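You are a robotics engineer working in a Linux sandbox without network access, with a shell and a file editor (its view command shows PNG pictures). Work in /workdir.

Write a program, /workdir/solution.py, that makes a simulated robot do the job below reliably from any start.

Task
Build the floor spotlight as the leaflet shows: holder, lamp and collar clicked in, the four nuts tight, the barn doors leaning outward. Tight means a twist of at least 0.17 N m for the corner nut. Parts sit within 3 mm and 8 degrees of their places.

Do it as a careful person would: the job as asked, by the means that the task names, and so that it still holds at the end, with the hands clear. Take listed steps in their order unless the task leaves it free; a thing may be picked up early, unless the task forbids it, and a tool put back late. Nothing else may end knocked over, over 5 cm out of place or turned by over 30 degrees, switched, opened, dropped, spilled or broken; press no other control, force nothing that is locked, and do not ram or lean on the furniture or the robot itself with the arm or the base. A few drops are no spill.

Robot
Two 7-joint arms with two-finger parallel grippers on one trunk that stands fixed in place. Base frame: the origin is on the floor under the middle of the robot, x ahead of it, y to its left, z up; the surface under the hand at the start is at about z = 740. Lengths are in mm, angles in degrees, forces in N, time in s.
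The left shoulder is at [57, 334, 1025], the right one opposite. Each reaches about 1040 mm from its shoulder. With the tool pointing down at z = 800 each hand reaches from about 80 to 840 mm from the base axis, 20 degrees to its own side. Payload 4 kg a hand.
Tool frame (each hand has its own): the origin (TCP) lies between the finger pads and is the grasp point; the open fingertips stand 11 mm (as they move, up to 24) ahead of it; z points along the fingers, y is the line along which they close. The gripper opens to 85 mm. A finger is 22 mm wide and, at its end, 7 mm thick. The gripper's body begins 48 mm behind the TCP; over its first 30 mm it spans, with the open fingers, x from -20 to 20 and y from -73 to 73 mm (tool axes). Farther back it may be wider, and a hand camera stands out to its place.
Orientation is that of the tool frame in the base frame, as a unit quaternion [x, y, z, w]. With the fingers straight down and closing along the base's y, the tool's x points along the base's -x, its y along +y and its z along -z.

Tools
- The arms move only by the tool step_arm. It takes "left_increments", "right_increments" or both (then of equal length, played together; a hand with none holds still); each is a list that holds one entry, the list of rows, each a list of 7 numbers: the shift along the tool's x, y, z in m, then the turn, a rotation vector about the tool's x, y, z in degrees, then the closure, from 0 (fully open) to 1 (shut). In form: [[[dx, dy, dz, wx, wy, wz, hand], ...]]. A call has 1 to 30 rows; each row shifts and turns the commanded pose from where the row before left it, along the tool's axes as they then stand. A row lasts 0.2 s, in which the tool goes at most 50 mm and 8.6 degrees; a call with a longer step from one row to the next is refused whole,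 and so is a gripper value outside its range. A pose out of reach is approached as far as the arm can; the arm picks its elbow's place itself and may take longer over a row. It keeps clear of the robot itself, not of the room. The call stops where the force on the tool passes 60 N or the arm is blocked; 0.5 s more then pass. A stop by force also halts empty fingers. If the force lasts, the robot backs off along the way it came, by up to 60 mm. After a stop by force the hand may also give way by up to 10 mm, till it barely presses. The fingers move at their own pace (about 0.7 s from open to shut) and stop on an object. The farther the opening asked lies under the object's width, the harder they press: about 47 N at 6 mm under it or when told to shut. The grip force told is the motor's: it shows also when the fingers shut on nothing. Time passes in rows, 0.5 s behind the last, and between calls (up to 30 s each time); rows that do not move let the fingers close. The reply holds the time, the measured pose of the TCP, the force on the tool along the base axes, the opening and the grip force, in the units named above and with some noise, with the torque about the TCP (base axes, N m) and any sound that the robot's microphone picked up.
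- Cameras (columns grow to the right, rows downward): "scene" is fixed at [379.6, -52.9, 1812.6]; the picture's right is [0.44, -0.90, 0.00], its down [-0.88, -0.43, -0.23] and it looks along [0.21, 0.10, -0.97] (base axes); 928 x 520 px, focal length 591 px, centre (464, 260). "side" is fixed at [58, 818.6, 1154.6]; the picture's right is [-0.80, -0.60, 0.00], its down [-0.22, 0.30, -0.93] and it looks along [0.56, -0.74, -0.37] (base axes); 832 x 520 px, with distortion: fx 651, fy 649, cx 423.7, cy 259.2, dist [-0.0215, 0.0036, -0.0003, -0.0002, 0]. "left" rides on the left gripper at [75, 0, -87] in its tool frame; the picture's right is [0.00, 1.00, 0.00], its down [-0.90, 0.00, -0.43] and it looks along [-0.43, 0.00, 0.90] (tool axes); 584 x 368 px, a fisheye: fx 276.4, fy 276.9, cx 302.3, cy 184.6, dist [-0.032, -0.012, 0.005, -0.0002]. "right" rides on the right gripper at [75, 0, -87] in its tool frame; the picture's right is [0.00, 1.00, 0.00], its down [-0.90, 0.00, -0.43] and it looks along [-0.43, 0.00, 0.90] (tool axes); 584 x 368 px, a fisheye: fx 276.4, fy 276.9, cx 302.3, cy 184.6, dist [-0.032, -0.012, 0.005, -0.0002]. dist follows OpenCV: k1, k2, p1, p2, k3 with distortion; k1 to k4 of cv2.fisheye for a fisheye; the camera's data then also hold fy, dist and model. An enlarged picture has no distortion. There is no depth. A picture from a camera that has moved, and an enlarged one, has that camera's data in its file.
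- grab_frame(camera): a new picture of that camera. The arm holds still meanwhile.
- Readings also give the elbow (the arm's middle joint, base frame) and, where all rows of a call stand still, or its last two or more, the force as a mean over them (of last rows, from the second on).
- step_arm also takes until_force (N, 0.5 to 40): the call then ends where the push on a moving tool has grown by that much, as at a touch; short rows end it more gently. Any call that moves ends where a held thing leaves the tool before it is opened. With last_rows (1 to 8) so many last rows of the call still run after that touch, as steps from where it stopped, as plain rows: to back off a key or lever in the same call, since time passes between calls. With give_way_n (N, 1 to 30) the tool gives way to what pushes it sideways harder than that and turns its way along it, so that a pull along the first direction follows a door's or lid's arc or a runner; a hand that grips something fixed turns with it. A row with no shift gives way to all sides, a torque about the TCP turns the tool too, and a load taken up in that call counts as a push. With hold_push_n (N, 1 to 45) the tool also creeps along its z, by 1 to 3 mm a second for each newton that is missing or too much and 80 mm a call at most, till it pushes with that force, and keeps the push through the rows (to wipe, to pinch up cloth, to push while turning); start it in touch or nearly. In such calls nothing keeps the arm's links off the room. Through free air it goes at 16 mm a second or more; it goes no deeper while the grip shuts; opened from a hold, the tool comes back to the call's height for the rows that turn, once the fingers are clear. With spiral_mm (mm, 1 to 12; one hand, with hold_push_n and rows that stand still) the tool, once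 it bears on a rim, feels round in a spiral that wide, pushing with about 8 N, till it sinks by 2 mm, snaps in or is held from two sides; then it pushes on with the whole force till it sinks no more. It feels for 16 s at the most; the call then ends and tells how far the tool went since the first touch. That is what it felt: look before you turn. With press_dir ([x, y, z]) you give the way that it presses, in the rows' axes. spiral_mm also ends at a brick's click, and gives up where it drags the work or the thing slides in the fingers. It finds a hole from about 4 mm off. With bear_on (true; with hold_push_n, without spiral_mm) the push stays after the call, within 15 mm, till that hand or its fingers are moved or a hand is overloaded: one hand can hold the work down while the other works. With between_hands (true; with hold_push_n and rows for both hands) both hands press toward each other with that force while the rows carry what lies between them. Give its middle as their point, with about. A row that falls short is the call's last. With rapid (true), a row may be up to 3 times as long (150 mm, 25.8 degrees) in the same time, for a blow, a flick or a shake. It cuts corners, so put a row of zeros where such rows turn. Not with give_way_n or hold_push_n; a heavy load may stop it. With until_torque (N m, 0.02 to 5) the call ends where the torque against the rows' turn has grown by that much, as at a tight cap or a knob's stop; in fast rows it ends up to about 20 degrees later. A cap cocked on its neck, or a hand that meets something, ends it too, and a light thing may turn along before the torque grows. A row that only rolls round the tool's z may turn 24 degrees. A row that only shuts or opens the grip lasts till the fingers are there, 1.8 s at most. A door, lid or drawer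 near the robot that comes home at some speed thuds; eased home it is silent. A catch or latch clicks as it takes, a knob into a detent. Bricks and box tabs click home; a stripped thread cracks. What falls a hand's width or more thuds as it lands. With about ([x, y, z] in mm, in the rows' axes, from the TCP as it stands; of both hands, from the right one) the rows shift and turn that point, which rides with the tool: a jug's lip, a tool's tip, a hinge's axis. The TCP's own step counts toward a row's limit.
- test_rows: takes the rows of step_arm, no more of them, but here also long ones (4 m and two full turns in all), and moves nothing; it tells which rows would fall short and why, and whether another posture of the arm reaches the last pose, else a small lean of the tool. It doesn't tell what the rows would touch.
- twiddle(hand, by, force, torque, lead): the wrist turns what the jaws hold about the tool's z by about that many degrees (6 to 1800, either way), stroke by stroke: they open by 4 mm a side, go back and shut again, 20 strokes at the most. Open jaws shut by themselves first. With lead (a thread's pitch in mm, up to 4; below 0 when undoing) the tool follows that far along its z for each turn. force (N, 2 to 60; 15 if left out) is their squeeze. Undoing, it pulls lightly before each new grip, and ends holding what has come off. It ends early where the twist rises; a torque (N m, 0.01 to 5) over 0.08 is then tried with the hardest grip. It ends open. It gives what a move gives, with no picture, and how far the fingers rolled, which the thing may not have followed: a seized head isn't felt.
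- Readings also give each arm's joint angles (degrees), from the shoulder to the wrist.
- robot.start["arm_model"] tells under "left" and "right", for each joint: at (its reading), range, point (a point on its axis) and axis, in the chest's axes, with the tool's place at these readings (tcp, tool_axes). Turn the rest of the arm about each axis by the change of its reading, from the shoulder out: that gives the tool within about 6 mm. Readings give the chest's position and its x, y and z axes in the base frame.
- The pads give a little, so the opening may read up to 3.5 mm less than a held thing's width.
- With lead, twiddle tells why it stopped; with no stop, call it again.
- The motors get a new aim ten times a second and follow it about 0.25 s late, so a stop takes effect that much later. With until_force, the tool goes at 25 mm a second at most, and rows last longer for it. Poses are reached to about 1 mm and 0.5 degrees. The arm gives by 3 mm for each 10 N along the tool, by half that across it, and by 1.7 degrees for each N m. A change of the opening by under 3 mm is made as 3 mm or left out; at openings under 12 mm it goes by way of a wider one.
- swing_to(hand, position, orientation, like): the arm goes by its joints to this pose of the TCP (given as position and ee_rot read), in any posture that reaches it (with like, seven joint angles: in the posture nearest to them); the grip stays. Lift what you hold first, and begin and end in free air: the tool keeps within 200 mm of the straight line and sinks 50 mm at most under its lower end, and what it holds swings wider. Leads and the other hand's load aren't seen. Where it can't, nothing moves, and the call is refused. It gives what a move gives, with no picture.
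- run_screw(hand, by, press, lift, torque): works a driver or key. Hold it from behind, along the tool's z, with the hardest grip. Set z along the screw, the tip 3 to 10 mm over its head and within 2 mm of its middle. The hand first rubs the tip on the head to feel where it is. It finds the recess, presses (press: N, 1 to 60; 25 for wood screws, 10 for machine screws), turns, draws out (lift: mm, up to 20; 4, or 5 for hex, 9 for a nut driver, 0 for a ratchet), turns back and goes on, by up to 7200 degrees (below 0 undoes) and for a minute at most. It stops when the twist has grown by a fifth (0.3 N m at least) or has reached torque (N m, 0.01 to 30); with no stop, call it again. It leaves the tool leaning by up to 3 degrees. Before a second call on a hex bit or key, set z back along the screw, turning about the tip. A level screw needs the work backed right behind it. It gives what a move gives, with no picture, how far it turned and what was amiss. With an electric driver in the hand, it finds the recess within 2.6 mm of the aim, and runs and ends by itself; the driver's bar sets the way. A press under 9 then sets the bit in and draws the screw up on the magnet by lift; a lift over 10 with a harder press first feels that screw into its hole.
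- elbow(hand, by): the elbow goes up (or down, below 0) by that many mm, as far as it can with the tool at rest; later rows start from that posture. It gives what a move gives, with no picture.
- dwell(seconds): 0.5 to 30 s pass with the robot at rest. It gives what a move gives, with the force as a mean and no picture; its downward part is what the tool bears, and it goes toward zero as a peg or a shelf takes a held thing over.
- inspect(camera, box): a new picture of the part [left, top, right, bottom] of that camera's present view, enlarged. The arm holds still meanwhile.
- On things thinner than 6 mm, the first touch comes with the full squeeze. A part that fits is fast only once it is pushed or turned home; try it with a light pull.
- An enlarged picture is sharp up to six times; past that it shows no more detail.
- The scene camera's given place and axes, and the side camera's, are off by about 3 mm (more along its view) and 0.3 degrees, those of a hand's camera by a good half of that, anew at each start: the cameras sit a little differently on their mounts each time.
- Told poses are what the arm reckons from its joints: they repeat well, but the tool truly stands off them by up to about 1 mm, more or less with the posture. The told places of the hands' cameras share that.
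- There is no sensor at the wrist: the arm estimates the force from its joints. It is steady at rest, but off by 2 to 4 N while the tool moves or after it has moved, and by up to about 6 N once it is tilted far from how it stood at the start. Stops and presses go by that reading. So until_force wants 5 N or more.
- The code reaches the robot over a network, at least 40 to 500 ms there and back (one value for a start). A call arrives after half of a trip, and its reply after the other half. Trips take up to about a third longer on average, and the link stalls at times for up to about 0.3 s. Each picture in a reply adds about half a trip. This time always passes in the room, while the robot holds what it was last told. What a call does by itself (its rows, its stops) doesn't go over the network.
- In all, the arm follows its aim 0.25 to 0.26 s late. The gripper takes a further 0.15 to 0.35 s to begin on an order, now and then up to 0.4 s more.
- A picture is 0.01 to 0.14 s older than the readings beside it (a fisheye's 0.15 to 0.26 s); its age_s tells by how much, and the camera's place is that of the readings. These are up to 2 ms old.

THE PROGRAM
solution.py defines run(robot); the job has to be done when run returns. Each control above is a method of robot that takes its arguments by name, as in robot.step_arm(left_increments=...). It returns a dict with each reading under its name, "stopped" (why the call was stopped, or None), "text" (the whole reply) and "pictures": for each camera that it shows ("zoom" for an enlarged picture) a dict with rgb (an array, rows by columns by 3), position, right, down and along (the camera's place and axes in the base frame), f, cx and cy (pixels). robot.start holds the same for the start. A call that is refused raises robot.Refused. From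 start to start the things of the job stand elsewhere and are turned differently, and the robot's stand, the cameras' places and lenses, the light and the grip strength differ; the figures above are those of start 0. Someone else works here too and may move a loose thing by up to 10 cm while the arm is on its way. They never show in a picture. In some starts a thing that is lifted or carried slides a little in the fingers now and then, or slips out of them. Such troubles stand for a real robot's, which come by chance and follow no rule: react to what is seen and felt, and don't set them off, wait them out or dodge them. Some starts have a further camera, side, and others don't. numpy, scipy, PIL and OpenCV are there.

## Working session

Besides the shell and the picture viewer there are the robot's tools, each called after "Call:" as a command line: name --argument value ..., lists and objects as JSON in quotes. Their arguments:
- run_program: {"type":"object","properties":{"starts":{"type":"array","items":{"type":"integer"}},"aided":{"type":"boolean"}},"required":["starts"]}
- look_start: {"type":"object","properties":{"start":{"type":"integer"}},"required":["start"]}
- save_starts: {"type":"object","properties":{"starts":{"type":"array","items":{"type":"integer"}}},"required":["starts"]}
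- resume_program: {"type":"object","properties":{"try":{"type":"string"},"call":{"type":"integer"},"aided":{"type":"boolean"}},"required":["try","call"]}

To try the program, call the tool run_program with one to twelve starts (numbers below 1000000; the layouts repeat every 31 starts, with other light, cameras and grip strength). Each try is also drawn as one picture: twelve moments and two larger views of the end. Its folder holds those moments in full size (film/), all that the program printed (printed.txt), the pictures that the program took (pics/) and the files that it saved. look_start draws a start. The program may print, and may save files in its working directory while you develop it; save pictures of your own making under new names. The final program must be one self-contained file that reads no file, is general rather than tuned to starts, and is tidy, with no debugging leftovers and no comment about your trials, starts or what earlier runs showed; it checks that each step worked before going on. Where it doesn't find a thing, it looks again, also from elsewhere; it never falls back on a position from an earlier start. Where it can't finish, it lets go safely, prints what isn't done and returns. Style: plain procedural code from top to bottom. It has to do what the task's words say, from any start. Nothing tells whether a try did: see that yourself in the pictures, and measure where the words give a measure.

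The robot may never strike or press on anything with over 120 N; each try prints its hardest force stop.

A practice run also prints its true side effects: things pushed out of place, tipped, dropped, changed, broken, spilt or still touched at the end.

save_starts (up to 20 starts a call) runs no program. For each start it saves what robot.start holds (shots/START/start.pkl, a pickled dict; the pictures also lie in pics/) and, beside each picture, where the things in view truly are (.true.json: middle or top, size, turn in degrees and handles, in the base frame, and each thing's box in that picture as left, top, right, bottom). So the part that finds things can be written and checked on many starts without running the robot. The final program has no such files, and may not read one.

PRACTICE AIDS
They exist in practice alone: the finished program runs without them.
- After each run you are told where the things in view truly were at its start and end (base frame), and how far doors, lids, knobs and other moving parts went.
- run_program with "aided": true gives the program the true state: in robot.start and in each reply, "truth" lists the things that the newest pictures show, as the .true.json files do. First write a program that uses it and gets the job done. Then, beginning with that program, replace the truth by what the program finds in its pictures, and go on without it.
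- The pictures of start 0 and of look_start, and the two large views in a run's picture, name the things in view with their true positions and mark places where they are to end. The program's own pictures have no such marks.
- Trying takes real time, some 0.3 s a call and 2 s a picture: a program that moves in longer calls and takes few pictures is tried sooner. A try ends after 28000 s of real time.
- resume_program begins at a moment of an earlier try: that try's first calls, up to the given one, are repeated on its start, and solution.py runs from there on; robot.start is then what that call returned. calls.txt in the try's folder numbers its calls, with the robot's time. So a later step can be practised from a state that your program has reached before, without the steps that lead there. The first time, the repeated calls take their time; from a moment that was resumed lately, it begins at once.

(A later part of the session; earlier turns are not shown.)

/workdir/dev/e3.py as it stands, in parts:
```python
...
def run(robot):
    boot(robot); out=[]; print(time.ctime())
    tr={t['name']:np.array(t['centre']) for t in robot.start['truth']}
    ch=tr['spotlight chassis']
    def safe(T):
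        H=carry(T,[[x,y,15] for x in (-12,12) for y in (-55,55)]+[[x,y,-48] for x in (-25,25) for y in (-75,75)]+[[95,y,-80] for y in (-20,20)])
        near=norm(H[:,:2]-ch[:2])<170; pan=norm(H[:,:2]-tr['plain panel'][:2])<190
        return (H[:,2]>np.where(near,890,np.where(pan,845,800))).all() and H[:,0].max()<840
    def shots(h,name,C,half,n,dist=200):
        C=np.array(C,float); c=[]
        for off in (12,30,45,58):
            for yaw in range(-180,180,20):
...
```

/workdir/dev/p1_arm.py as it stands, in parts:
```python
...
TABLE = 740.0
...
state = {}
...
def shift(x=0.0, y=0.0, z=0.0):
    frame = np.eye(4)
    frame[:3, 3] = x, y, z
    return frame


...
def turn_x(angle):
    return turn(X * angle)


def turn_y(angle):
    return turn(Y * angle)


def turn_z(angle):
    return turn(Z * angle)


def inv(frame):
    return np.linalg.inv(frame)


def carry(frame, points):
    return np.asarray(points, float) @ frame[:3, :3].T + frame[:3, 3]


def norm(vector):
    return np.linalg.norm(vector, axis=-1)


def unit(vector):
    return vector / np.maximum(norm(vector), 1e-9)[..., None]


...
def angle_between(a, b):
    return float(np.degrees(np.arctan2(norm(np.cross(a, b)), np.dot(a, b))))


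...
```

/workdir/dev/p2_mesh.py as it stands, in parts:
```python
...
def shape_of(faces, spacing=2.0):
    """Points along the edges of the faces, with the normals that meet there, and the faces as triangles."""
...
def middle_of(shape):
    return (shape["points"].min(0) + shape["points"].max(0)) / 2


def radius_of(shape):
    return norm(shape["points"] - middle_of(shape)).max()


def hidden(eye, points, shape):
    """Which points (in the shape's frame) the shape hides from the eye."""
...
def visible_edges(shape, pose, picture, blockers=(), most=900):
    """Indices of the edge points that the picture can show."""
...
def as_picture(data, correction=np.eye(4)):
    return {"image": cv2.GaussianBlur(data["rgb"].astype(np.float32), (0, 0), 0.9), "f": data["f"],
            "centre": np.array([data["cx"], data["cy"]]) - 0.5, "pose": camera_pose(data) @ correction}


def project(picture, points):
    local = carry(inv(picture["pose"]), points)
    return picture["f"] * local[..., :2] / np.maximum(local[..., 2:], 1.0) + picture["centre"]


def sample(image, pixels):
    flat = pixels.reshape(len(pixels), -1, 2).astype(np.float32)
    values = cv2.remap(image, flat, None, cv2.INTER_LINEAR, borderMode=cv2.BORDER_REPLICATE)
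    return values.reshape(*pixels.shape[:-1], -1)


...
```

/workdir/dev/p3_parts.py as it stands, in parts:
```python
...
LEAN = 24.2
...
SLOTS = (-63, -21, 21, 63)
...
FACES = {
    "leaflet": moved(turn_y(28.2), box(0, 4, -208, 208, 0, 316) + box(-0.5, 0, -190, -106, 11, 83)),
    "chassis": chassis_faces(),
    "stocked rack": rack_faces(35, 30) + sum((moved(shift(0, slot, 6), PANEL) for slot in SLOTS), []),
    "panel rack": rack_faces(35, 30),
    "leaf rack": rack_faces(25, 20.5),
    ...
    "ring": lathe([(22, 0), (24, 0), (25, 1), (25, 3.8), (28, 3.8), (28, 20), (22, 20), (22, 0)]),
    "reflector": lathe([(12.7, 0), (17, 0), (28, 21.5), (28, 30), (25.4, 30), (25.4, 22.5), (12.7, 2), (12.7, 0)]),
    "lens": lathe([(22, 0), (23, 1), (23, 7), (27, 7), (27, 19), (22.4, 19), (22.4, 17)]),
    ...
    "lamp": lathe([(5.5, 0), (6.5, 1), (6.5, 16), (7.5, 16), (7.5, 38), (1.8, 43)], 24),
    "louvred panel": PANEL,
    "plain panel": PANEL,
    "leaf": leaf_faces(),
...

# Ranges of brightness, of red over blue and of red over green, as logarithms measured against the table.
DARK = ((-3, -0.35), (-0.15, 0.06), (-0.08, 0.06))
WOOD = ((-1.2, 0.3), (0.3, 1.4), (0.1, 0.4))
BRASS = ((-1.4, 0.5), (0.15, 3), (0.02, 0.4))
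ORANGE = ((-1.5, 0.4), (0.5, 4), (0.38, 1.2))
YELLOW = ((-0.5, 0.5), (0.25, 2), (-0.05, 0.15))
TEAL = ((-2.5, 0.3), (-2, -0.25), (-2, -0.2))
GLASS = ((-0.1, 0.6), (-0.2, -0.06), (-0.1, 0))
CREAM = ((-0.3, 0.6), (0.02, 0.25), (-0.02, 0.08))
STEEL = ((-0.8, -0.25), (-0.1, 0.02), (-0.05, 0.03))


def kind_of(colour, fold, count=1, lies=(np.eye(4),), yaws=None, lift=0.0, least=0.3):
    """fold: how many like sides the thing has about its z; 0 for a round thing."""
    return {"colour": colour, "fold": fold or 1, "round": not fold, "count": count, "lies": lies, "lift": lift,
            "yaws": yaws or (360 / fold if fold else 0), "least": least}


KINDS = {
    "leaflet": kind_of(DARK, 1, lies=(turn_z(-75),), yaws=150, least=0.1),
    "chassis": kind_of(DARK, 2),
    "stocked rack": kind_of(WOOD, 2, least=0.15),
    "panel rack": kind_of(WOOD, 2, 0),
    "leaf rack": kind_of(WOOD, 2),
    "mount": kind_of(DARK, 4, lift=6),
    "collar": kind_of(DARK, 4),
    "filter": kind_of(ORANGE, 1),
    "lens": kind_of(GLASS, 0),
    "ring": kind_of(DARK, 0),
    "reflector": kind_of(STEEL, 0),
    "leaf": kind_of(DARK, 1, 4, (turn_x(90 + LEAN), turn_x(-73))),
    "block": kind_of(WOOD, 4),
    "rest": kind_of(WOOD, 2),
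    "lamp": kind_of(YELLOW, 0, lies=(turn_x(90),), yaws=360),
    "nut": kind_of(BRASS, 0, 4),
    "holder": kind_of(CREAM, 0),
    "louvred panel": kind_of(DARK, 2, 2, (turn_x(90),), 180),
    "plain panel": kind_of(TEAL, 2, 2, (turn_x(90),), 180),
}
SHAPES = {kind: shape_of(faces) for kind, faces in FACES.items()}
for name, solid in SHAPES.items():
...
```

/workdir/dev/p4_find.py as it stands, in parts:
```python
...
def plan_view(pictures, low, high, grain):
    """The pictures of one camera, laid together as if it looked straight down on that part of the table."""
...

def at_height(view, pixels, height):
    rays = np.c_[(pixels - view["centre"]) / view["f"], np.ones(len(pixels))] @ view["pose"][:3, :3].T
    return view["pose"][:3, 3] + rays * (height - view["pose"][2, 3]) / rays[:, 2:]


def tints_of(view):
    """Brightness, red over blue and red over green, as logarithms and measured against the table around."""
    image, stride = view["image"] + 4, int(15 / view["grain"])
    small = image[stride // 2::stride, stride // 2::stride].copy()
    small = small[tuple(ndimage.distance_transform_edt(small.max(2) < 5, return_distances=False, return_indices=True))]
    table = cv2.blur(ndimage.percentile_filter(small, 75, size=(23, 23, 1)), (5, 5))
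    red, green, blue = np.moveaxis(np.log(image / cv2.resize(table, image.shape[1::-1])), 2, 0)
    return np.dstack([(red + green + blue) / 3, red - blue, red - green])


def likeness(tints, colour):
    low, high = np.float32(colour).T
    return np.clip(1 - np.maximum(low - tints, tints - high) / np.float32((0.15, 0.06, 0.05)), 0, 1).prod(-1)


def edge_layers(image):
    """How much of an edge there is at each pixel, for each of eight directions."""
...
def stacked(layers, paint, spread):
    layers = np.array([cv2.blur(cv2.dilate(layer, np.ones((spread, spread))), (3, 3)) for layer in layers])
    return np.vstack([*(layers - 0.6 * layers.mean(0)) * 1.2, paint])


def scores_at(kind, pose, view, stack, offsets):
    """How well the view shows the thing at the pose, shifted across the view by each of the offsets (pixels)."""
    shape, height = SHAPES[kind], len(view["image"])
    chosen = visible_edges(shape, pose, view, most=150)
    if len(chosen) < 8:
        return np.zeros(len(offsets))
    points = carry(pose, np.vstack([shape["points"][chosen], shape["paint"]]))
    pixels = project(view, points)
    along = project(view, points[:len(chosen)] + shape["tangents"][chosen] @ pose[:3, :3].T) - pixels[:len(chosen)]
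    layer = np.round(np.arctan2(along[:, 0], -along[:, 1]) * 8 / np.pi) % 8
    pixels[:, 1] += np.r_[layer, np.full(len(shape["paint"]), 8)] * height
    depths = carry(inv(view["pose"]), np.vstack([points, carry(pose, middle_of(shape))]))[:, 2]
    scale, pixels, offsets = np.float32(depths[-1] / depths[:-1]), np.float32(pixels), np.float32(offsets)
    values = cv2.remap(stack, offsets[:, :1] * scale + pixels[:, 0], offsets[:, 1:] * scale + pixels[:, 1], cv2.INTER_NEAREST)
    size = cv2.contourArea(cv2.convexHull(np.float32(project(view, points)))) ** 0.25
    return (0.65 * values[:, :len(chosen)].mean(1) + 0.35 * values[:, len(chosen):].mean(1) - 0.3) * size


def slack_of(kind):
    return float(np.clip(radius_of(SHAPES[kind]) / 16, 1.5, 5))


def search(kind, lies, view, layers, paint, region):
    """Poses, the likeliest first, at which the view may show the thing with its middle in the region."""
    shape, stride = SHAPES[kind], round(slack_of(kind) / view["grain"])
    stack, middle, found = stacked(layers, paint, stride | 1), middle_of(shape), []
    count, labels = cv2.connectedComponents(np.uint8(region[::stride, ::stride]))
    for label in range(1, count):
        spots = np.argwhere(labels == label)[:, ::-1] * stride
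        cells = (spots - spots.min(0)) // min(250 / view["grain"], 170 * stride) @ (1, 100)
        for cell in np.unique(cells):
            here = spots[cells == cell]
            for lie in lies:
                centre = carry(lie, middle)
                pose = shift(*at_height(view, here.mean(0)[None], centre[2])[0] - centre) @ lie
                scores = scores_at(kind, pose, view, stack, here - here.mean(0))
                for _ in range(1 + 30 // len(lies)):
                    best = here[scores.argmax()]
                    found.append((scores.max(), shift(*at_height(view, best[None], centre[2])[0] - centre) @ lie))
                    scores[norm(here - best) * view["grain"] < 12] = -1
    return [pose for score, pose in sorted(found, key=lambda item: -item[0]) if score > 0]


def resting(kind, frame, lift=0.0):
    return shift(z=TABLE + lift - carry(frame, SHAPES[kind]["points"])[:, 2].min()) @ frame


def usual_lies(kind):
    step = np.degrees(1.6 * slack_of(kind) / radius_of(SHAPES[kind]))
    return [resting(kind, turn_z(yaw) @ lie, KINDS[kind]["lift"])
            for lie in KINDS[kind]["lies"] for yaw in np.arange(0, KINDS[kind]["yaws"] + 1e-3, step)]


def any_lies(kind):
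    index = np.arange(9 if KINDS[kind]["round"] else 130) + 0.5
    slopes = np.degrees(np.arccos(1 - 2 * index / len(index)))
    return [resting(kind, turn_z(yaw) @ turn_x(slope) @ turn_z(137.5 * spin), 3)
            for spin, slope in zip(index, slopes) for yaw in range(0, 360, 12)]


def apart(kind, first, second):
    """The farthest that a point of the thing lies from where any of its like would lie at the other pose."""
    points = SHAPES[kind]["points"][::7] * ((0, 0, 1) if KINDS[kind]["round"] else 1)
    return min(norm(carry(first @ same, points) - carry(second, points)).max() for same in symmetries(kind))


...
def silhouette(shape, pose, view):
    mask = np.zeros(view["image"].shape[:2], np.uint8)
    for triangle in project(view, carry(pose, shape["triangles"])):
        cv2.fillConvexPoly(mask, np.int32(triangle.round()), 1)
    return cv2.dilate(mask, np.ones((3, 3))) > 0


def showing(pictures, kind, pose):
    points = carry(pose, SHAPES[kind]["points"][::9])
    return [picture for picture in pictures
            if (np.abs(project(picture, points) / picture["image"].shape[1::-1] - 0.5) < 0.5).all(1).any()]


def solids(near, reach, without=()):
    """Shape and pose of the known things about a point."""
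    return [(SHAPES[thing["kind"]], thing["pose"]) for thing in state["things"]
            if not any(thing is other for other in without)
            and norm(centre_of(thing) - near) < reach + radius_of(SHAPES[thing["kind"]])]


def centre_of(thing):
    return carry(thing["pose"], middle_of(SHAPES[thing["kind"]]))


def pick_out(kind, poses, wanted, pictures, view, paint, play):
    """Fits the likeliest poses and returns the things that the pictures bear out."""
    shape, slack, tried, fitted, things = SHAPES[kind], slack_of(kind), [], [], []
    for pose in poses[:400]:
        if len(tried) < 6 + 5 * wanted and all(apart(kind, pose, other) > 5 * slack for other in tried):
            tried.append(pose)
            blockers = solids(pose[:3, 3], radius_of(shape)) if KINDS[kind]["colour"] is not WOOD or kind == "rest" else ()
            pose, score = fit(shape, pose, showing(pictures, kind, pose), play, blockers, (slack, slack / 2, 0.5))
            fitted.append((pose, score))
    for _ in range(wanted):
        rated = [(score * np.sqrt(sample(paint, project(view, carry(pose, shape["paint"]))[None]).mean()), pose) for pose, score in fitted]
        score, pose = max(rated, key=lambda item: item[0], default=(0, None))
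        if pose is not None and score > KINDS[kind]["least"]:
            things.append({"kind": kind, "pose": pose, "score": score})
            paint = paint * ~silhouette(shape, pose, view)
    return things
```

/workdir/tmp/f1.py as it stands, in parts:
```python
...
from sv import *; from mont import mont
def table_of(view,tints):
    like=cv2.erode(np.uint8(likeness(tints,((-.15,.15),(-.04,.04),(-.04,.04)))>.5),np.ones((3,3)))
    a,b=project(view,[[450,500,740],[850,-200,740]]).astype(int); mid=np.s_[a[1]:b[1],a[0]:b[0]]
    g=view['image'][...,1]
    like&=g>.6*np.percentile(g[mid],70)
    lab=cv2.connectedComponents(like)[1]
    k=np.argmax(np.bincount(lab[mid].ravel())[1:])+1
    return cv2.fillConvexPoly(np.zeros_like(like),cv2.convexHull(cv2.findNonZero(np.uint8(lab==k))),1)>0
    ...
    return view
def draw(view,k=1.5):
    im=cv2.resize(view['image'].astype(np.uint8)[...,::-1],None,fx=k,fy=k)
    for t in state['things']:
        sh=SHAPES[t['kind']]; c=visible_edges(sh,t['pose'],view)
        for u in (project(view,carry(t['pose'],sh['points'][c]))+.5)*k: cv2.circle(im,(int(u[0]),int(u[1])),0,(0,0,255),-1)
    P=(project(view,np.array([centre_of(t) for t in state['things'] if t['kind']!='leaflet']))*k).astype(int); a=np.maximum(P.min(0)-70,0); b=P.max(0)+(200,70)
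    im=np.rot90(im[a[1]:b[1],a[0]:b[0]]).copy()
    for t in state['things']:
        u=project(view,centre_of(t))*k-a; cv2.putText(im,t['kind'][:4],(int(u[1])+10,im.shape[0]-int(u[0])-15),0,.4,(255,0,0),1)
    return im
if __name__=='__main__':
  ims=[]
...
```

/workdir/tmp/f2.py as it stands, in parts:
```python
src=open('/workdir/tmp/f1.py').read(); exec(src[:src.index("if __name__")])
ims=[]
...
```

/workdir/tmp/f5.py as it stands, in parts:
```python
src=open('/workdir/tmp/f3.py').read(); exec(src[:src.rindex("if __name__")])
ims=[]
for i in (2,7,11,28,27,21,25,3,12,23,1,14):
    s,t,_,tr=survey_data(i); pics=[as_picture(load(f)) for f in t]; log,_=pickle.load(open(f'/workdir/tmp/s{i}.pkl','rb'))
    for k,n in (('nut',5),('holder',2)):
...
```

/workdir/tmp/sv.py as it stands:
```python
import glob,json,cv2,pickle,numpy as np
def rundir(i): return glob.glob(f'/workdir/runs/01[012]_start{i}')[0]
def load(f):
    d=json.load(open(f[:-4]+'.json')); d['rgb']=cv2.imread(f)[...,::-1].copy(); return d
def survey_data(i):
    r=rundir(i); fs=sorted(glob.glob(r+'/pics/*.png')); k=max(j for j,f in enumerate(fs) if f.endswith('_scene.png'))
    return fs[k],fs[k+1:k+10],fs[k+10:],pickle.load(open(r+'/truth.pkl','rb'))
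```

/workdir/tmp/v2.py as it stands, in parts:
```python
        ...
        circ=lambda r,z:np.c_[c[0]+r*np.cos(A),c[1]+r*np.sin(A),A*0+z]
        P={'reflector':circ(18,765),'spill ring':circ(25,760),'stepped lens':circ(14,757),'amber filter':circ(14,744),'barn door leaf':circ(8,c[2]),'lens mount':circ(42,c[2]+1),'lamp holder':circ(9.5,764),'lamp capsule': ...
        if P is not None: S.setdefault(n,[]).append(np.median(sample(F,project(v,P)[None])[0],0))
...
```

View /workdir/tmp/m.png

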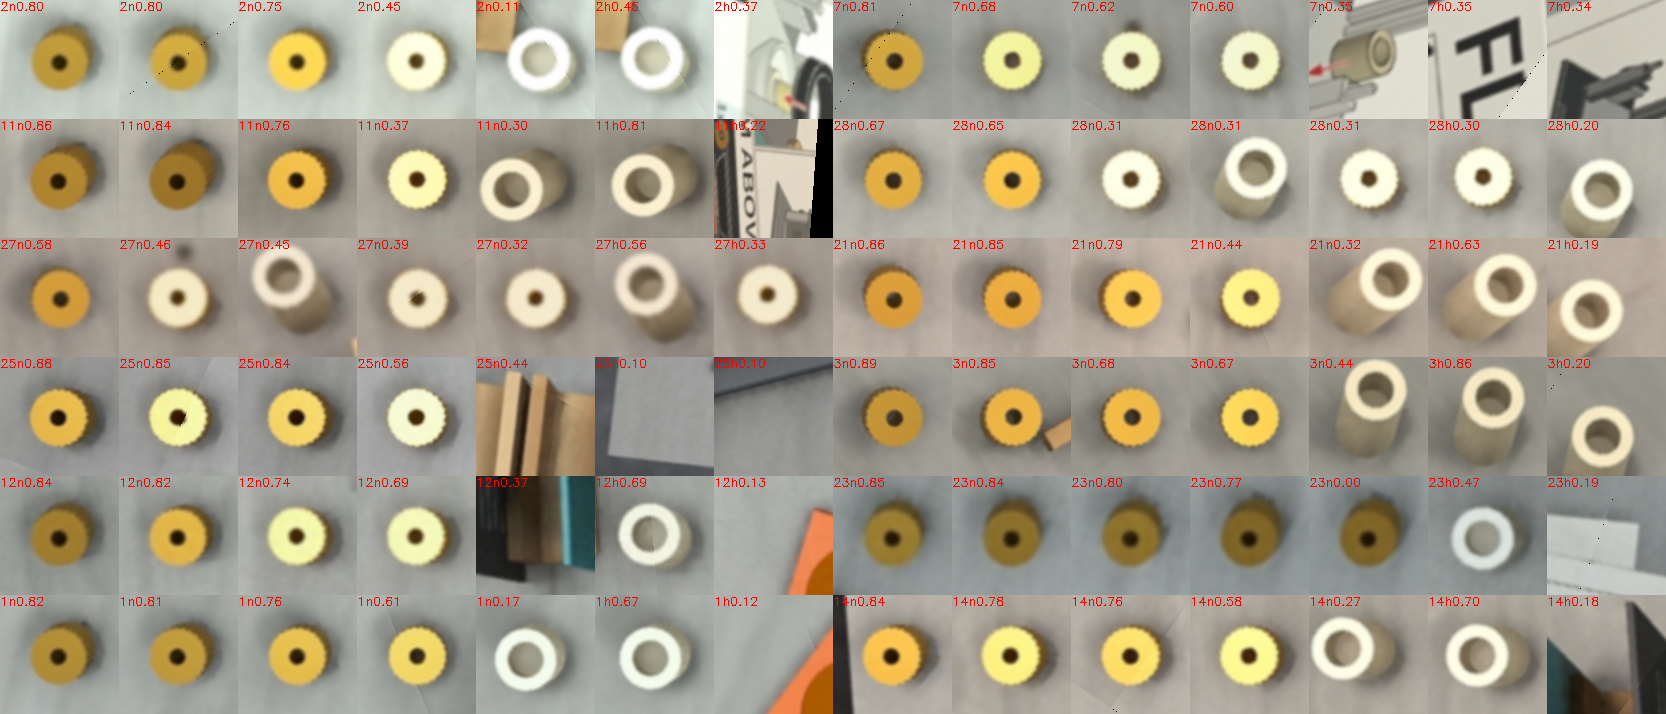

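```bash
cd /workdir && python3 - <<'E'
s=open('dev/p3_parts.py').read()
s=s[:s.index("# Ranges of brightness")]+'''# Ranges of brightness, of red over blue and of red over green, as logarithms measured against the table.
GLARE = [((0.25, 2), (-0.1, 1), (-0.05, 0.15))]
DARK = [((-3, -0.35), (-0.15, 0.06), (-0.08, 0.06))]
WOOD = [((-1.5, 0.3), (0.3, 1.4), (0.1, 0.4))]
BRASS = [((-1.4, 0.5), (0.25, 3), (0.0, 0.4))] + GLARE
ORANGE = [((-1.5, 0.4), (0.5, 4), (0.38, 1.2))]
YELLOW = [((-0.5, 0.6), (0.25, 2), (-0.05, 0.14))]
TEAL = [((-2.5, 0.3), (-2, -0.25), (-2, -0.2))]
GLASS = [((-0.1, 0.6), (-0.2, -0.06), (-0.1, 0))] + GLARE
CREAM = [((-0.3, 0.6), (0.1, 0.35), (0, 0.1))] + GLARE
STEEL = [((-0.8, -0.25), (-0.1, 0.02), (-0.05, 0.03))] + GLARE
BARE = [((-0.15, 0.15), (-0.04, 0.04), (-0.04, 0.04))]


def kind_of(colour, fold, count=1, lies=(np.eye(4),), yaws=None, lift=0.0, least=0.4, loose=True):
    """fold: how many like sides the thing has about its z, 0 for a round thing; lies: how it is apt to lie."""
    return {"colour": colour, "fold": fold or 1, "round": not fold, "count": count, "lies": lies, "lift": lift,
            "yaws": yaws or (360 / fold if fold else 0), "least": least, "loose": loose}


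KINDS = {
    "leaflet": kind_of(ORANGE, 1, lies=(turn_z(-75),), yaws=150, least=0.2, loose=False),
    "chassis": kind_of(DARK, 2, least=0.27),
    "leaf rack": kind_of(WOOD, 2, least=0.2, loose=False),
    "stocked rack": kind_of(WOOD, 2, least=0.2, loose=False),
    "panel rack": kind_of(WOOD, 2, least=0.2, loose=False),
    "collar": kind_of(DARK, 4, least=0.5),
    "mount": kind_of(DARK, 4, lift=6),
    "filter": kind_of(ORANGE, 1),
    "lens": kind_of(GLASS, 0),
    "ring": kind_of(DARK, 0, least=0.58),
    "reflector": kind_of(STEEL, 0),
    "leaf": kind_of(DARK, 1, 4, (turn_x(90 + LEAN), turn_x(-73)), least=0.7),
    "block": kind_of(WOOD, 4, least=0.5, loose=False),
    "rest": kind_of(WOOD, 2, loose=False),
    "lamp": kind_of(YELLOW, 0, lies=(turn_x(90),), yaws=360, least=0.48),
    "nut": kind_of(BRASS, 0, 4, least=0.55),
    "holder": kind_of(CREAM, 0, least=0.5),
    "louvred panel": kind_of(DARK, 2, 2, (turn_x(90),), 180, least=0.6),
    "plain panel": kind_of(TEAL, 2, 2, (turn_x(90),), 180),
}


def painted(kind, shape):
    """Adds the points that bear the thing's telling colour, and the one among them by which it is sought."""
    x, y, z = shape["skin"].T
    paint = shape["skin"][{"chassis": z < 8.1, "lamp": z > 18, "stocked rack": (z < 30) & (np.abs(x) < 36),
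                           "filter": np.hypot(x, y) > 24}.get(kind, z < np.inf)][:110]
    if kind == "leaflet":
        paint = carry(turn_y(28.2), [(-1, side + 8 * np.cos(angle), 46 + 8 * np.sin(angle)) for side in (-148, 158) for angle in range(9)])
    upper = paint[paint[:, 2] >= np.percentile(paint[:, 2], 10 if kind == "leaf" else 60)]
    return {**shape, "paint": paint, "anchor": upper[norm(upper - upper.mean(0)).argmin()]}


SHAPES = {kind: painted(kind, shape_of(faces)) for kind, faces in FACES.items()}
'''
open('dev/p3_parts.py','w').write(s)
s=open('dev/p4_find.py').read()
s=s.replace('''    low, high = np.float32(colour).T
    return np.clip(1 - np.maximum(low - tints, tints - high) / np.float32((0.15, 0.06, 0.05)), 0, 1).prod(-1)
''','''    return np.max([np.prod([np.clip(1 - np.maximum(low - tint, tint - high) / soft, 0, 1)
                            for tint, (low, high), soft in zip(tints, ranges, (0.15, 0.06, 0.05))], 0) for ranges in colour], 0)
''').replace("return np.dstack([(red + green + blue) / 3, red - blue, red - green])","return (red + green + blue) / 3, red - blue, red - green")
s=s.replace('''    if len(chosen) < 8:
        return np.zeros(len(offsets))
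    points = carry(pose, np.vstack([shape["points"][chosen], shape["paint"]]))
''','''    paint = visible_paint(shape, pose, view)
    if len(chosen) < 8 or not len(paint):
        return np.zeros(len(offsets))
    points = np.vstack([carry(pose, shape["points"][chosen]), paint])
''').replace('np.full(len(shape["paint"]), 8)','np.full(len(paint), 8)').replace('carry(pose, middle_of(shape))]))[:, 2]','carry(pose, shape["anchor"])]))[:, 2]')
s=s.replace('''def scores_at(''','''def visible_paint(shape, pose, view):
    return carry(pose, shape["paint"][~hidden(carry(inv(pose), view["pose"][:3, 3]), shape["paint"], shape)])


def scores_at(''')
s=s.replace("with its middle in the region","with its anchor in the region").replace("stack, middle, found = stacked(layers, paint, stride | 1), middle_of(shape), []","stack, found = stacked(layers, paint, stride | 1), []").replace("centre = carry(lie, middle)",'centre = carry(lie, shape["anchor"])')
s=s[:s.index("def pick_out")]+'''def rating(kind, pose, score, view, paint):
    spots = project(view, visible_paint(SHAPES[kind], pose, view))
    return score * np.sqrt(sample(paint, spots[None]).mean()) if len(spots) else 0.0


def distinct(kind, poses, most):
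    kept = []
    for pose in poses[:600]:
        if len(kept) < most and all(apart(kind, pose, other) > min(5 * slack_of(kind), 12) for other in kept):
            kept.append(pose)
    return kept


def table_of(view, tints):
    """The outline of the bare, bright surface that lies before the robot."""
    (left, top), (right, bottom) = project(view, [(450, 500, TABLE), (850, -200, TABLE)]).astype(int)
    green = view["image"][..., 1]
    bare = (likeness(tints, BARE) > 0.5) & (green > 0.6 * np.percentile(green[top:bottom, left:right], 70))
    labels = cv2.connectedComponents(cv2.erode(np.uint8(bare), np.ones((3, 3))))[1]
    table = labels == np.bincount(labels[top:bottom, left:right].ravel(), minlength=2)[1:].argmax() + 1
    return cv2.convexHull(cv2.findNonZero(np.uint8(table)))[:, 0]


def covered(thing, view, tints):
    """The pixels that a known thing accounts for. Parts may lie on the bare wooden things."""
    mask = silhouette(SHAPES[thing["kind"]], thing["pose"], view)
    return mask & (likeness(tints, WOOD) > 0.3) if KINDS[thing["kind"]]["colour"] is WOOD else mask


def of_kind(kind):
    return [thing for thing in state["things"] if thing["kind"] == kind]


def stocked_rack(pose, view, tints):
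    """The rack and the panels in its slots; the two bluest are the plain ones."""
    poses = [pose @ shift(0, slot, 6) for slot in SLOTS]
    top = [(x, y, z) for x in range(-30, 31, 5) for y in (-1, 0, 1) for z in (70, 78)]
    order = np.argsort([sample(tints[2], project(view, carry(panel, top))[None]).mean() for panel in poses])
    return [{"kind": "panel rack", "pose": pose}] + [
        {"kind": "plain panel" if rank < 2 else "louvred panel", "pose": poses[index]} for rank, index in enumerate(order)]


def find_missing(pictures, view, tints, free):
    """Adds what the pictures show of the things not known: first as they are apt to lie, then lying any way."""
    layers = edge_layers(view["image"])
    for thing in state["things"]:
        free = free & ~covered(thing, view, tints)
    for usual in (True, False):
        for kind, facts in KINDS.items():
            wanted = facts["count"] - len(of_kind("panel rack" if kind == "stocked rack" else kind))
            if not wanted or not usual and (kind == "chassis" or not facts["loose"]):
                continue
            shape, slack, paint = SHAPES[kind], slack_of(kind), likeness(tints, facts["colour"]) * free
            region = cv2.dilate(cv2.erode(np.uint8(paint > 0.5), np.ones((2, 2) if usual else (4, 4))), np.ones((int(2.5 * slack) | 1,) * 2))
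            poses = search(kind, usual_lies(kind) if usual else any_lies(kind), view, layers, paint, region)
            play = (5, 5, 5 if facts["lift"] else 0.5, 0.5, 0.5, 5) if usual else (5, 5, 2, 8, 8, 8)
            fitted = [fit(shape, pose, showing(pictures, kind, pose), play, solids(pose[:3, 3], radius_of(shape)), (slack, slack / 2, 0.5))
                      for pose in distinct(kind, poses, (6 + 5 * wanted) * (1 if usual else 3))]
            for _ in range(wanted if fitted else 0):
                ratings = [rating(kind, pose, score, view, paint) for pose, score in fitted]
                state["log"].append((kind, usual, max(ratings)))
                if max(ratings) < (facts["least"] if usual else 0.42):
                    break
                pose = fitted[np.argmax(ratings)][0]
                new = stocked_rack(pose, view, tints) if kind == "stocked rack" else [{"kind": kind, "pose": pose, "unsure": not usual}]
                state["things"] += new
                for thing in new:
                    free = free & ~covered(thing, view, tints)
                paint = paint * free
'''
open('dev/p4_find.py','w').write(s)
E
cat > tmp/f3.py <<'E'
src=open('/workdir/tmp/f1.py').read(); exec(src[:src.index("def table_of")]); exec(src[src.index("def draw"):src.index("if __name__")])
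NAMES={'spotlight chassis':'chassis','reflector':'reflector','spill ring':'ring','lens mount':'mount','stepped lens':'lens','amber filter':'filter','barn door leaf':'leaf','lamp holder':'holder','lamp capsule':'lamp','plain panel':'plain panel','louvred panel':'louvred panel'}
if __name__=='__main__':
  for i in map(int,sys.argv[1:]):
    s,t,_,tr=survey_data(i); pics=[as_picture(load(f)) for f in t]; state['things']=[]; state['log']=[]; t0=time.time()
    view=plan_view(pics,(-50,-750),(1250,1150),1.5); tints=tints_of(view)
    free=cv2.dilate(cv2.fillConvexPoly(np.zeros(view['image'].shape[:2],np.uint8),table_of(view,tints),1),np.ones((9,9)))>0
    find_missing(pics,view,tints,free)
    cv2.imwrite(f'/workdir/tmp/s{i}.png',draw(view,1.3)); pickle.dump((state['log'],state['things'],time.time()-t0),open(f'/workdir/tmp/s{i}.pkl','wb'))
E
cat > tmp/f4.py <<'E'
src=open('/workdir/tmp/f3.py').read(); exec(src[:src.rindex("if __name__")])
L={i:pickle.load(open(f'/workdir/tmp/s{i}.pkl','rb')) for i in range(31)}
print('time',[int(L[i][2]) for i in L])
for k in KINDS:
  for u in (True,False):
    sc=sorted((round(float(r),2),i) for i in L for kk,uu,r in L[i][0] if kk==k and uu==u)
    if sc and k!='rest' and (k!='leaf' or not u): print(k,u,' '.join('%d:%.2f'%(i,r) for r,i in sc[:7 if u else 40]))
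for i in L:
    tr=survey_data(i)[3]; out=[]; T=L[i][1]
    for x in tr:
        if x['name'] in NAMES:
            c=[t for t in T if t['kind']==NAMES[x['name']]]
            t=min(c,key=lambda t:norm(centre_of(t)-x['centre']),default=None); d=norm((centre_of(t)-x['centre'])[:2]) if t else 999
            if d>14 or t.get('unsure') or (x['name']=='barn door leaf' and x['tilt'] not in(114,73)): out.append((NAMES[x['name']],x['tilt'],int(angle_between(t['pose'][:3,2],Z)) if t else 0,int(d),'u' if t and t.get('unsure') else ''))
    miss=[k for k in KINDS if k not in('rest','stocked rack') and sum(t['kind']==k for t in T)<KINDS[k]['count']]
    if out or miss: print(i,out,miss or '')
E
export OMP_NUM_THREADS=1 OPENBLAS_NUM_THREADS=1; time (python3 tmp/f3.py $(seq 0 15) & python3 tmp/f3.py $(seq 16 30); wait); python3 tmp/f4.py
```

```text
Still running in the background as job /tmp/bash_jobs.1000/d6078e8dfbc1 (pid 3628).
```

```bash
cd /workdir && ls -lt --time-style=full-iso tmp/s*.pkl | head -31 | awk '{print $7,$9}' | cut -c1-8,19- | tr '\n' ' '; cat /tmp/bash_jobs.1000/d6078e8dfbc1/stderr; ps aux | grep f3.py | head -3
```

```text
14:02:08 tmp/s26.pkl 14:00:37 tmp/s13.pkl 14:00:19 tmp/s12.pkl 13:59:17 tmp/s25.pkl 13:57:47 tmp/s11.pkl 13:57:30 tmp/s10.pkl 13:57:30 tmp/s24.pkl 13:57:14 tmp/s9.pkl 13:57:14 tmp/s23.pkl 13:55:18 tmp/s8.pkl 13:55:17 tmp/s22.pkl 13:53:43 tmp/s21.pkl 13:52:52 tmp/s7.pkl 13:50:41 tmp/s6.pkl 13:50:21 tmp/s20.pkl 13:48:20 tmp/s19.pkl 13:48:09 tmp/s5.pkl 13:48:02 tmp/s18.pkl 13:47:45 tmp/s17.pkl 13:46:22 tmp/s4.pkl 13:46:02 tmp/s3.pkl 13:45:57 tmp/s16.pkl 13:45:41 tmp/s2.pkl 13:43:09 tmp/s1.pkl 13:42:53 tmp/s0.pkl 13:40:31 tmp/s15.pkl 13:40:18 tmp/s14.pkl 13:40:03 tmp/s30.pkl 13:39:50 tmp/s29.pkl 13:39:37 tmp/s28.pkl 13:39:25 tmp/s27.pkl agent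     3867  0.0  0.0   4320  2660 ?        S    14:03   0:00 grep f3.py
```

```bash
cd /workdir && kill -- -$(cat /tmp/bash_jobs.1000/d6078e8dfbc1/pid); python3 - <<'E'
s=open('dev/p4_find.py').read()
a=s.index("def visible_paint"); b=s.index("def slack_of")
s=s[:a]+'''def visible_paint(shape, pose, view):
    return shape["paint"][~hidden(carry(inv(pose), view["pose"][:3, 3]), shape["paint"], shape)]


def scores_at(shape, pose, view, stack, offsets, aspects):
    """How well the view shows the shape at the pose, shifted across the view by each of the offsets (pixels).
    aspects remembers which points show from which side."""
    seen = inv(view["pose"]) @ pose
    side = tuple(np.round(unit(seen[:3, 3] @ seen[:3, :3]) * 7))
    if side not in aspects:
        chosen, paint = visible_edges(shape, pose, view, most=130), visible_paint(shape, pose, view)
        edges = shape["points"][chosen]
        aspects[side] = len(edges), np.vstack([edges + shape["tangents"][chosen], edges, paint, shape["anchor"]])
    count, points = aspects[side]
    if count < 8 or len(points) < 2 * count + 2:
        return np.zeros(len(offsets))
    local = np.float32(carry(seen, points))
    pixels = local[:, :2] / local[:, 2:] * np.float32(view["f"]) + np.float32(view["centre"])
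    along, pixels, scale = pixels[:count] - pixels[count:2 * count], pixels[count:], local[-1, 2] / local[count:, 2]
    size = cv2.contourArea(cv2.convexHull(pixels)) ** 0.25
    pixels[:count, 1] += np.round(np.arctan2(along[:, 0], -along[:, 1]) * 8 / np.pi) % 8 * len(view["image"])
    pixels[count:, 1] += 8 * len(view["image"])
    values = cv2.remap(stack, offsets[:, :1] * scale + pixels[:, 0], offsets[:, 1:] * scale + pixels[:, 1], cv2.INTER_NEAREST)
    return (0.65 * values[:, :count].mean(1) + 0.35 * values[:, count:].mean(1) - 0.3) * size


'''+s[b:]
a=s.index("            here = spots[cells == cell]"); b=s.index("def resting")
s=s[:a]+'''            here, aspects = spots[cells == cell], {}
            offsets = np.float32(here - here.mean(0))
            for lie in lies:
                anchor = carry(lie, shape["anchor"])
                scores = scores_at(shape, shift(*at_height(view, here.mean(0), anchor[2]) - anchor) @ lie, view, stack, offsets, aspects)
                for _ in range(1 + 30 // len(lies)):
                    best = here[scores.argmax()]
                    found.append((scores.max(), best, anchor, lie))
                    scores[np.abs(here - best).max(1) * view["grain"] < 12] = -1
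    return [shift(*at_height(view, best, anchor[2]) - anchor) @ lie
            for score, best, anchor, lie in sorted(found, key=lambda item: -item[0])[:600] if score > 0]


'''+s[b:]
s=s.replace('''def at_height(view, pixels, height):
    rays = np.c_[(pixels - view["centre"]) / view["f"], np.ones(len(pixels))] @ view["pose"][:3, :3].T
    return view["pose"][:3, 3] + rays * (height - view["pose"][2, 3]) / rays[:, 2:]
''','''def at_height(view, pixel, height):
    ray = view["pose"][:3, :3] @ np.append((pixel - view["centre"]) / view["f"], 1)
    return view["pose"][:3, 3] + ray * (height - view["pose"][2, 3]) / ray[2]
''')
s=s.replace('''    spots = project(view, visible_paint(SHAPES[kind], pose, view))''','''    spots = project(view, carry(pose, visible_paint(SHAPES[kind], pose, view)))''')
s=s.replace("for pose in poses[:600]:","for pose in poses:").replace("else 130) + 0.5","else 100) + 0.5")
s=s.replace('''            region = cv2.dilate(cv2.erode(np.uint8(paint > 0.5), np.ones((2, 2) if usual else (4, 4))), np.ones((int(2.5 * slack) | 1,) * 2))
''','''            region = blobs(paint, slack, 30 if usual else wanted + 1)
''')
s=s.replace('''def table_of(''','''def blobs(paint, slack, most):
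    """The thickest patches of a colour, somewhat widened."""
    count, labels = cv2.connectedComponents(cv2.dilate(np.uint8(cv2.blur(paint, (3, 3)) > 0.5), np.ones((int(2 * slack) | 1,) * 2)))
    weights = np.bincount(labels.ravel(), cv2.distanceTransform(np.uint8(paint > 0.5), cv2.DIST_L2, 3).ravel() ** 2)[1:]
    return np.isin(labels, np.argsort(-weights)[:most] + 1)


def table_of(''')
open('dev/p4_find.py','w').write(s)
E
export OMP_NUM_THREADS=1 OPENBLAS_NUM_THREADS=1; python3 -m cProfile -s cumtime tmp/f3.py 2 | head -40 | cut -c1-130
```

```text
         18462604 function calls (18446477 primitive calls) in 49.006 seconds

   Ordered by: cumulative time

   ncalls  tottime  percall  cumtime  percall filename:lineno(function)
    403/1    0.013    0.000   49.007   49.007 {built-in method builtins.exec}
        1    0.001    0.001   49.007   49.007 f3.py:1(<module>)
        1    0.057    0.057   47.732   47.732 <string>:206(find_missing)
       19    1.261    0.066   43.140    2.271 <string>:84(search)
    54634   13.743    0.000   37.149    0.001 <string>:58(scores_at)
    55979    8.939    0.000    8.939    0.000 {remap}
   623756    7.996    0.000    7.996    0.000 {method 'reduce' of 'numpy.ufunc' objects}
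   167418    0.098    0.000    5.886    0.000 {method 'mean' of 'numpy.ndarray' objects}
   168417    0.787    0.000    5.796    0.000 _methods.py:117(_mean)
    14520    0.803    0.000    5.737    0.000 <string>:82(visible_edges)
    28678    1.333    0.000    5.232    0.000 <string>:67(hidden)
    90829    1.007    0.000    3.463    0.000 numeric.py:1556(cross)
      249    0.213    0.001    2.749    0.011 <string>:154(fit)
    13831    0.082    0.000    2.588    0.000 <string>:54(visible_paint)
   272488    0.579    0.000    2.172    0.000 numeric.py:1482(moveaxis)
   147174    0.065    0.000    1.735    0.000 {method 'max' of 'numpy.ndarray' objects}
   147193    0.038    0.000    1.670    0.000 _methods.py:41(_amax)
   118763    0.098    0.000    1.509    0.000 <string>:41(inv)
      999    0.392    0.000    1.460    0.001 <string>:122(measure_edges)
   118763    0.632    0.000    1.396    0.000 _linalg.py:557(inv)
   549561    0.853    0.000    1.336    0.000 numeric.py:1420(normalize_axis_tuple)
   135666    0.110    0.000    1.092    0.000 <string>:49(norm)
       57    0.002    0.000    1.044    0.018 __init__.py:1(<module>)
   224099    0.977    0.000    1.020    0.000 <string>:45(carry)
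   135666    0.459    0.000    0.966    0.000 _linalg.py:2623(norm)
    88208    0.043    0.000    0.731    0.000 {method 'sum' of 'numpy.ndarray' objects}
    83373    0.220    0.000    0.729    0.000 <string>:53(unit)
       19    0.292    0.015    0.706    0.037 <string>:49(stacked)
    88208    0.025    0.000    0.687    0.000 _methods.py:49(_sum)
    57886    0.362    0.000    0.652    0.000 <string>:19(at_height)
     8254    0.073    0.000    0.621    0.000 <string>:63(radius_of)
    54635    0.603    0.000    0.603    0.000 {convexHull}
    11953    0.024    0.000    0.592    0.000 <string>:59(middle_of)
    20175    0.244    0.000    0.576    0.000 <string>:111(project)
   132878    0.080    0.000    0.562    0.000 fromnumeric.py:51(_wrapfunc)
```

```bash
cd /workdir && python3 - <<'E'
s=open('dev/p4_find.py').read()
s=s.replace('''    values = cv2.remap(stack, offsets[:, :1] * scale + pixels[:, 0], offsets[:, 1:] * scale + pixels[:, 1], cv2.INTER_NEAREST)
    return (0.65 * values[:, :count].mean(1) + 0.35 * values[:, count:].mean(1) - 0.3) * size
''','''    columns, rows = (offsets[:, (axis, 2)] @ np.array([scale, pixels[:, axis]]) for axis in (0, 1))
    weights = np.float32(np.repeat((0.65 / count, 0.35 / (len(pixels) - count)), (count, len(pixels) - count)))
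    return (cv2.remap(stack, columns, rows, cv2.INTER_NEAREST) @ weights - 0.3) * size
''')
s=s.replace('''            here, aspects = spots[cells == cell], {}
            offsets = np.float32(here - here.mean(0))
''','''            here, aspects = spots[cells == cell], {}
            middle = here.mean(0)
            offsets = np.float32(np.c_[here - middle, np.ones(len(here))])
''').replace("at_height(view, here.mean(0), anchor[2])","at_height(view, middle, anchor[2])")
s=s.replace('''                for _ in range(1 + 30 // len(lies)):
                    best = here[scores.argmax()]
                    found.append((scores.max(), best, anchor, lie))
                    scores[np.abs(here - best).max(1) * view["grain"] < 12] = -1
''','''                found += [(scores[index], here[index], anchor, lie) for index in np.argsort(-scores)[:1 + 150 // len(lies)]]
''')
s=s.replace("30 if usual else wanted + 1","4 * wanted + 6 if usual else wanted + 1")
open('dev/p4_find.py','w').write(s)
E
sed -i 's/free=cv2.dilate(cv2.fillConvexPoly(np.zeros(view\[.image.\].shape\[:2\],np.uint8),table_of(view,tints),1),np.ones((9,9)))>0/free=cv2.fillConvexPoly(np.zeros(view["image"].shape[:2],np.uint8),table_of(view,tints),1)>0/' tmp/f3.py
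export OMP_NUM_THREADS=1 OPENBLAS_NUM_THREADS=1; time (timeout 550 python3 tmp/f3.py $(seq 0 15) & timeout 550 python3 tmp/f3.py $(seq 16 30); wait); python3 tmp/f4.py
```

```text
time [8, 7, 22, 9, 9, 17, 19, 14, 12, 14, 7, 8, 12, 8, 13, 7, 34, 16, 7, 7, 12, 10, 14, 11, 7, 12, 12, 12, 8, 13, 8]
leaflet True 2:0.37 21:0.42 30:0.43 28:0.45 19:0.46 13:0.47 1:0.48
chassis True 20:0.05 6:0.06 2:0.08 9:0.08 12:0.09 14:0.09 15:0.10
leaf rack True 9:0.33 22:0.38 2:0.39 29:0.41 16:0.42 1:0.43 19:0.43
stocked rack True 23:0.33 16:0.39 2:0.45 20:0.45 10:0.50 24:0.50 1:0.52
collar True 16:0.70 28:0.70 8:0.71 5:0.73 17:0.73 27:0.73 7:0.77
mount True 21:0.53 27:0.55 29:0.59 8:0.60 9:0.62 11:0.62 10:0.65
filter True 5:0.67 8:0.69 16:0.70 28:0.72 20:0.73 21:0.73 4:0.74
lens True 23:0.53 17:0.60 1:0.62 13:0.62 2:0.64 10:0.64 18:0.64
ring True 16:0.25 1:0.67 2:0.72 23:0.80 24:0.80 10:0.82 28:0.83
ring False 16:0.63
reflector True 1:0.57 14:0.60 13:0.61 2:0.62 11:0.62 17:0.62 30:0.63
leaf False 2:0.39 17:0.41 6:0.43 5:0.62 7:0.62 14:0.62 12:0.63 16:0.63 22:0.63 29:0.64 5:0.65 9:0.65 20:0.65 8:0.67 17:0.69 9:0.70 26:0.72 26:0.75 25:0.76 27:0.76 23:0.77 12:0.80 21:0.82
block True 29:0.12 20:0.57 1:0.63 2:0.63 23:0.68 12:0.70 10:0.72
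lamp True 8:0.30 3:0.41 30:0.41 1:0.53 10:0.53 29:0.54 17:0.59
lamp False 8:0.54 3:0.56 30:0.65
nut True 2:0.37 11:0.50 28:0.51 27:0.53 8:0.54 1:0.56 10:0.56
nut False 8:0.41 28:0.42 27:0.56 11:0.59 27:0.61 28:0.63 2:0.67
holder True 2:0.40 23:0.47 25:0.49 4:0.54 16:0.54 24:0.57 22:0.58
holder False 2:0.44 25:0.53 23:0.58
0 [('chassis', 0, 0, 999, '')] ['chassis']
1 [('chassis', 0, 0, 999, '')] ['chassis']
2 [('chassis', 0, 0, 999, ''), ('leaf', 109, 73, 121, ''), ('holder', 0, 86, 95, 'u')] ['chassis', 'leaf']
3 [('chassis', 0, 0, 999, ''), ('lamp', 107, 20, 17, 'u')] ['chassis']
4 [('chassis', 0, 0, 999, '')] ['chassis']
5 [('chassis', 0, 0, 999, ''), ('leaf', 67, 73, 111, ''), ('leaf', 106, 73, 224, '')] ['chassis']
6 [('chassis', 0, 0, 999, ''), ('leaf', 68, 114, 223, '')] ['chassis']
7 [('chassis', 0, 0, 999, ''), ('leaf', 102, 114, 102, '')] ['chassis']
8 [('chassis', 0, 0, 999, ''), ('leaf', 114, 114, 82, ''), ('lamp', 90, 86, 1, 'u')] ['chassis', 'nut']
9 [('chassis', 0, 0, 999, ''), ('leaf', 44, 72, 66, ''), ('leaf', 114, 72, 167, ''), ('leaf', 67, 72, 7, '')] ['chassis']
10 [('chassis', 0, 0, 999, ''), ('leaf', 116, 114, 1, '')] ['chassis']
11 [('chassis', 0, 0, 999, '')] ['chassis']
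12 [('chassis', 0, 0, 999, ''), ('leaf', 106, 67, 202, 'u'), ('leaf', 67, 67, 5, 'u')] ['chassis']
13 [('chassis', 0, 0, 999, '')] ['chassis']
14 [('chassis', 0, 0, 999, ''), ('leaf', 118, 114, 114, '')] ['chassis']
15 [('chassis', 0, 0, 999, '')] ['chassis']
16 [('chassis', 0, 0, 999, ''), ('ring', 0, 103, 470, 'u'), ('leaf', 114, 114, 328, '')] ['chassis']
17 [('leaf', 111, 118, 11, 'u'), ('leaf', 2, 118, 145, 'u')] ['leaf']
18 [('chassis', 0, 0, 999, '')] ['chassis']
19 [('chassis', 0, 0, 999, ''), ('leaf', 111, 114, 7, '')] ['chassis']
20 [('chassis', 0, 0, 999, ''), ('leaf', 104, 73, 106, ''), ('leaf', 79, 73, 6, '')] ['chassis']
21 [('leaf', 106, 105, 1, 'u')] 
22 [('chassis', 0, 0, 999, ''), ('leaf', 67, 114, 136, '')] ['chassis']
23 [('chassis', 0, 0, 999, ''), ('leaf', 51, 52, 9, 'u'), ('holder', 0, 85, 236, 'u')] ['chassis']
24 [('chassis', 0, 0, 999, '')] ['chassis']
25 [('chassis', 0, 0, 999, ''), ('leaf', 106, 106, 2, 'u'), ('holder', 0, 48, 3, 'u')] ['chassis']
26 [('chassis', 0, 0, 999, ''), ('leaf', 114, 107, 14, 'u'), ('leaf', 101, 99, 10, 'u')] ['chassis']
27 [('chassis', 0, 0, 999, ''), ('leaf', 96, 94, 2, 'u')] ['chassis']
28 [('chassis', 0, 0, 999, '')] ['chassis', 'nut']
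29 [('chassis', 0, 0, 999, ''), ('leaf', 114, 114, 124, ''), ('leaf', 67, 72, 7, '')] ['chassis', 'block']
30 [('chassis', 0, 0, 999, ''), ('lamp', 90, 62, 13, 'u')] ['chassis']
real	3m18.500s
user	6m13.627s
sys	0m9.963s
```

```bash
cd /workdir && python3 - <<'E'
s=open('dev/p3_parts.py').read()
s=s.replace('''    upper = paint[paint[:, 2] >= np.percentile(paint[:, 2], 10 if kind == "leaf" else 60)]
    return {**shape, "paint": paint, "anchor": upper[norm(upper - upper.mean(0)).argmin()]}
''','''    bare = paint if kind in ("leaf", "lamp") else paint[~hidden(Z * 2000, paint, shape)]
    return {**shape, "paint": paint, "anchor": bare[norm(bare - ((78, 62, 8) if kind == "chassis" else bare.mean(0))).argmin()]}
''')
s=s.replace("GLARE = [((0.25, 2)","GLARE = [((0.18, 2)")
s=s.replace('''    "nut": kind_of(BRASS, 0, 4, least=0.55),
    "holder": kind_of(CREAM, 0, least=0.5),
''','''    "holder": kind_of(CREAM, 0),
    "nut": kind_of(BRASS, 0, 4),
''').replace("yaws=360, least=0.48","yaws=360, least=0.38")
open('dev/p3_parts.py','w').write(s)
E
export OMP_NUM_THREADS=1 OPENBLAS_NUM_THREADS=1; time (timeout 550 python3 tmp/f3.py $(seq 0 15) & timeout 550 python3 tmp/f3.py $(seq 16 30); wait); python3 tmp/f4.py
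```

```text
time [8, 7, 21, 7, 7, 13, 17, 12, 10, 13, 7, 7, 11, 8, 12, 7, 33, 13, 7, 6, 6, 10, 12, 9, 7, 10, 11, 10, 7, 12, 8]
leaflet True 5:0.35 21:0.42 22:0.42 20:0.43 10:0.44 2:0.45 12:0.47
chassis True 2:0.38 28:0.38 10:0.39 12:0.39 15:0.40 16:0.41 20:0.41
leaf rack True 9:0.38 22:0.38 2:0.39 16:0.41 29:0.43 1:0.44 19:0.44
stocked rack True 23:0.33 16:0.39 2:0.45 20:0.45 24:0.50 10:0.51 1:0.52
collar True 16:0.70 28:0.70 8:0.71 5:0.73 27:0.73 17:0.74 7:0.77
mount True 21:0.53 27:0.55 29:0.59 8:0.60 9:0.62 11:0.62 10:0.65
filter True 5:0.67 8:0.69 16:0.70 6:0.71 20:0.72 28:0.72 21:0.73
lens True 23:0.53 17:0.60 1:0.62 13:0.62 18:0.64 10:0.65 8:0.66
ring True 16:0.31 1:0.67 2:0.72 23:0.80 24:0.81 10:0.82 28:0.83
ring False 16:0.61
reflector True 1:0.60 13:0.60 30:0.60 17:0.61 14:0.62 11:0.64 2:0.65
leaf False 9:0.37 17:0.42 2:0.43 6:0.43 7:0.45 5:0.47 16:0.56 8:0.68 29:0.68 17:0.69 22:0.71 9:0.72 14:0.72 26:0.72 12:0.73 25:0.74 26:0.75 27:0.75 12:0.77 23:0.78 21:0.82 5:0.83
block True 29:0.12 20:0.58 1:0.63 2:0.63 23:0.68 12:0.70 10:0.72
lamp True 3:0.40 8:0.47 11:0.51 21:0.55 1:0.57 7:0.59 17:0.59
holder True 2:0.42 23:0.49 25:0.53 4:0.54 16:0.54 24:0.58 26:0.58
nut True 2:0.45 27:0.49 28:0.52 28:0.53 8:0.54 11:0.54 27:0.55
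2 [('leaf', 109, 73, 121, '')] 
5 [('leaf', 67, 73, 111, ''), ('leaf', 106, 105, 3, 'u')] 
6 [('leaf', 68, 114, 223, '')] 
7 [('leaf', 102, 114, 102, '')] 
8 [('leaf', 114, 106, 12, 'u')] 
9 [('leaf', 44, 42, 13, 'u'), ('leaf', 114, 42, 121, 'u'), ('leaf', 67, 72, 7, '')] ['leaf']
10 [('leaf', 116, 114, 1, '')] 
12 [('leaf', 106, 118, 12, 'u'), ('leaf', 67, 67, 5, 'u')] 
14 [('leaf', 118, 118, 12, 'u')] 
16 [('ring', 0, 103, 470, 'u'), ('leaf', 114, 17, 244, 'u')] 
17 [('leaf', 111, 118, 11, 'u'), ('leaf', 2, 118, 145, 'u')] 
19 [('leaf', 111, 114, 7, '')] 
20 [('leaf', 104, 73, 4, ''), ('leaf', 79, 73, 6, '')] 
21 [('leaf', 106, 105, 4, 'u')] 
22 [('leaf', 67, 114, 136, '')] 
23 [('leaf', 51, 52, 9, 'u')] 
25 [('leaf', 106, 106, 4, 'u')] 
26 [('leaf', 114, 107, 14, 'u'), ('leaf', 101, 99, 10, 'u')] 
27 [('leaf', 96, 94, 2, 'u')] 
29 [('leaf', 114, 118, 9, 'u'), ('leaf', 67, 72, 7, '')] ['block']
real	2m57.856s
user	5m33.166s
sys	0m8.656s
```

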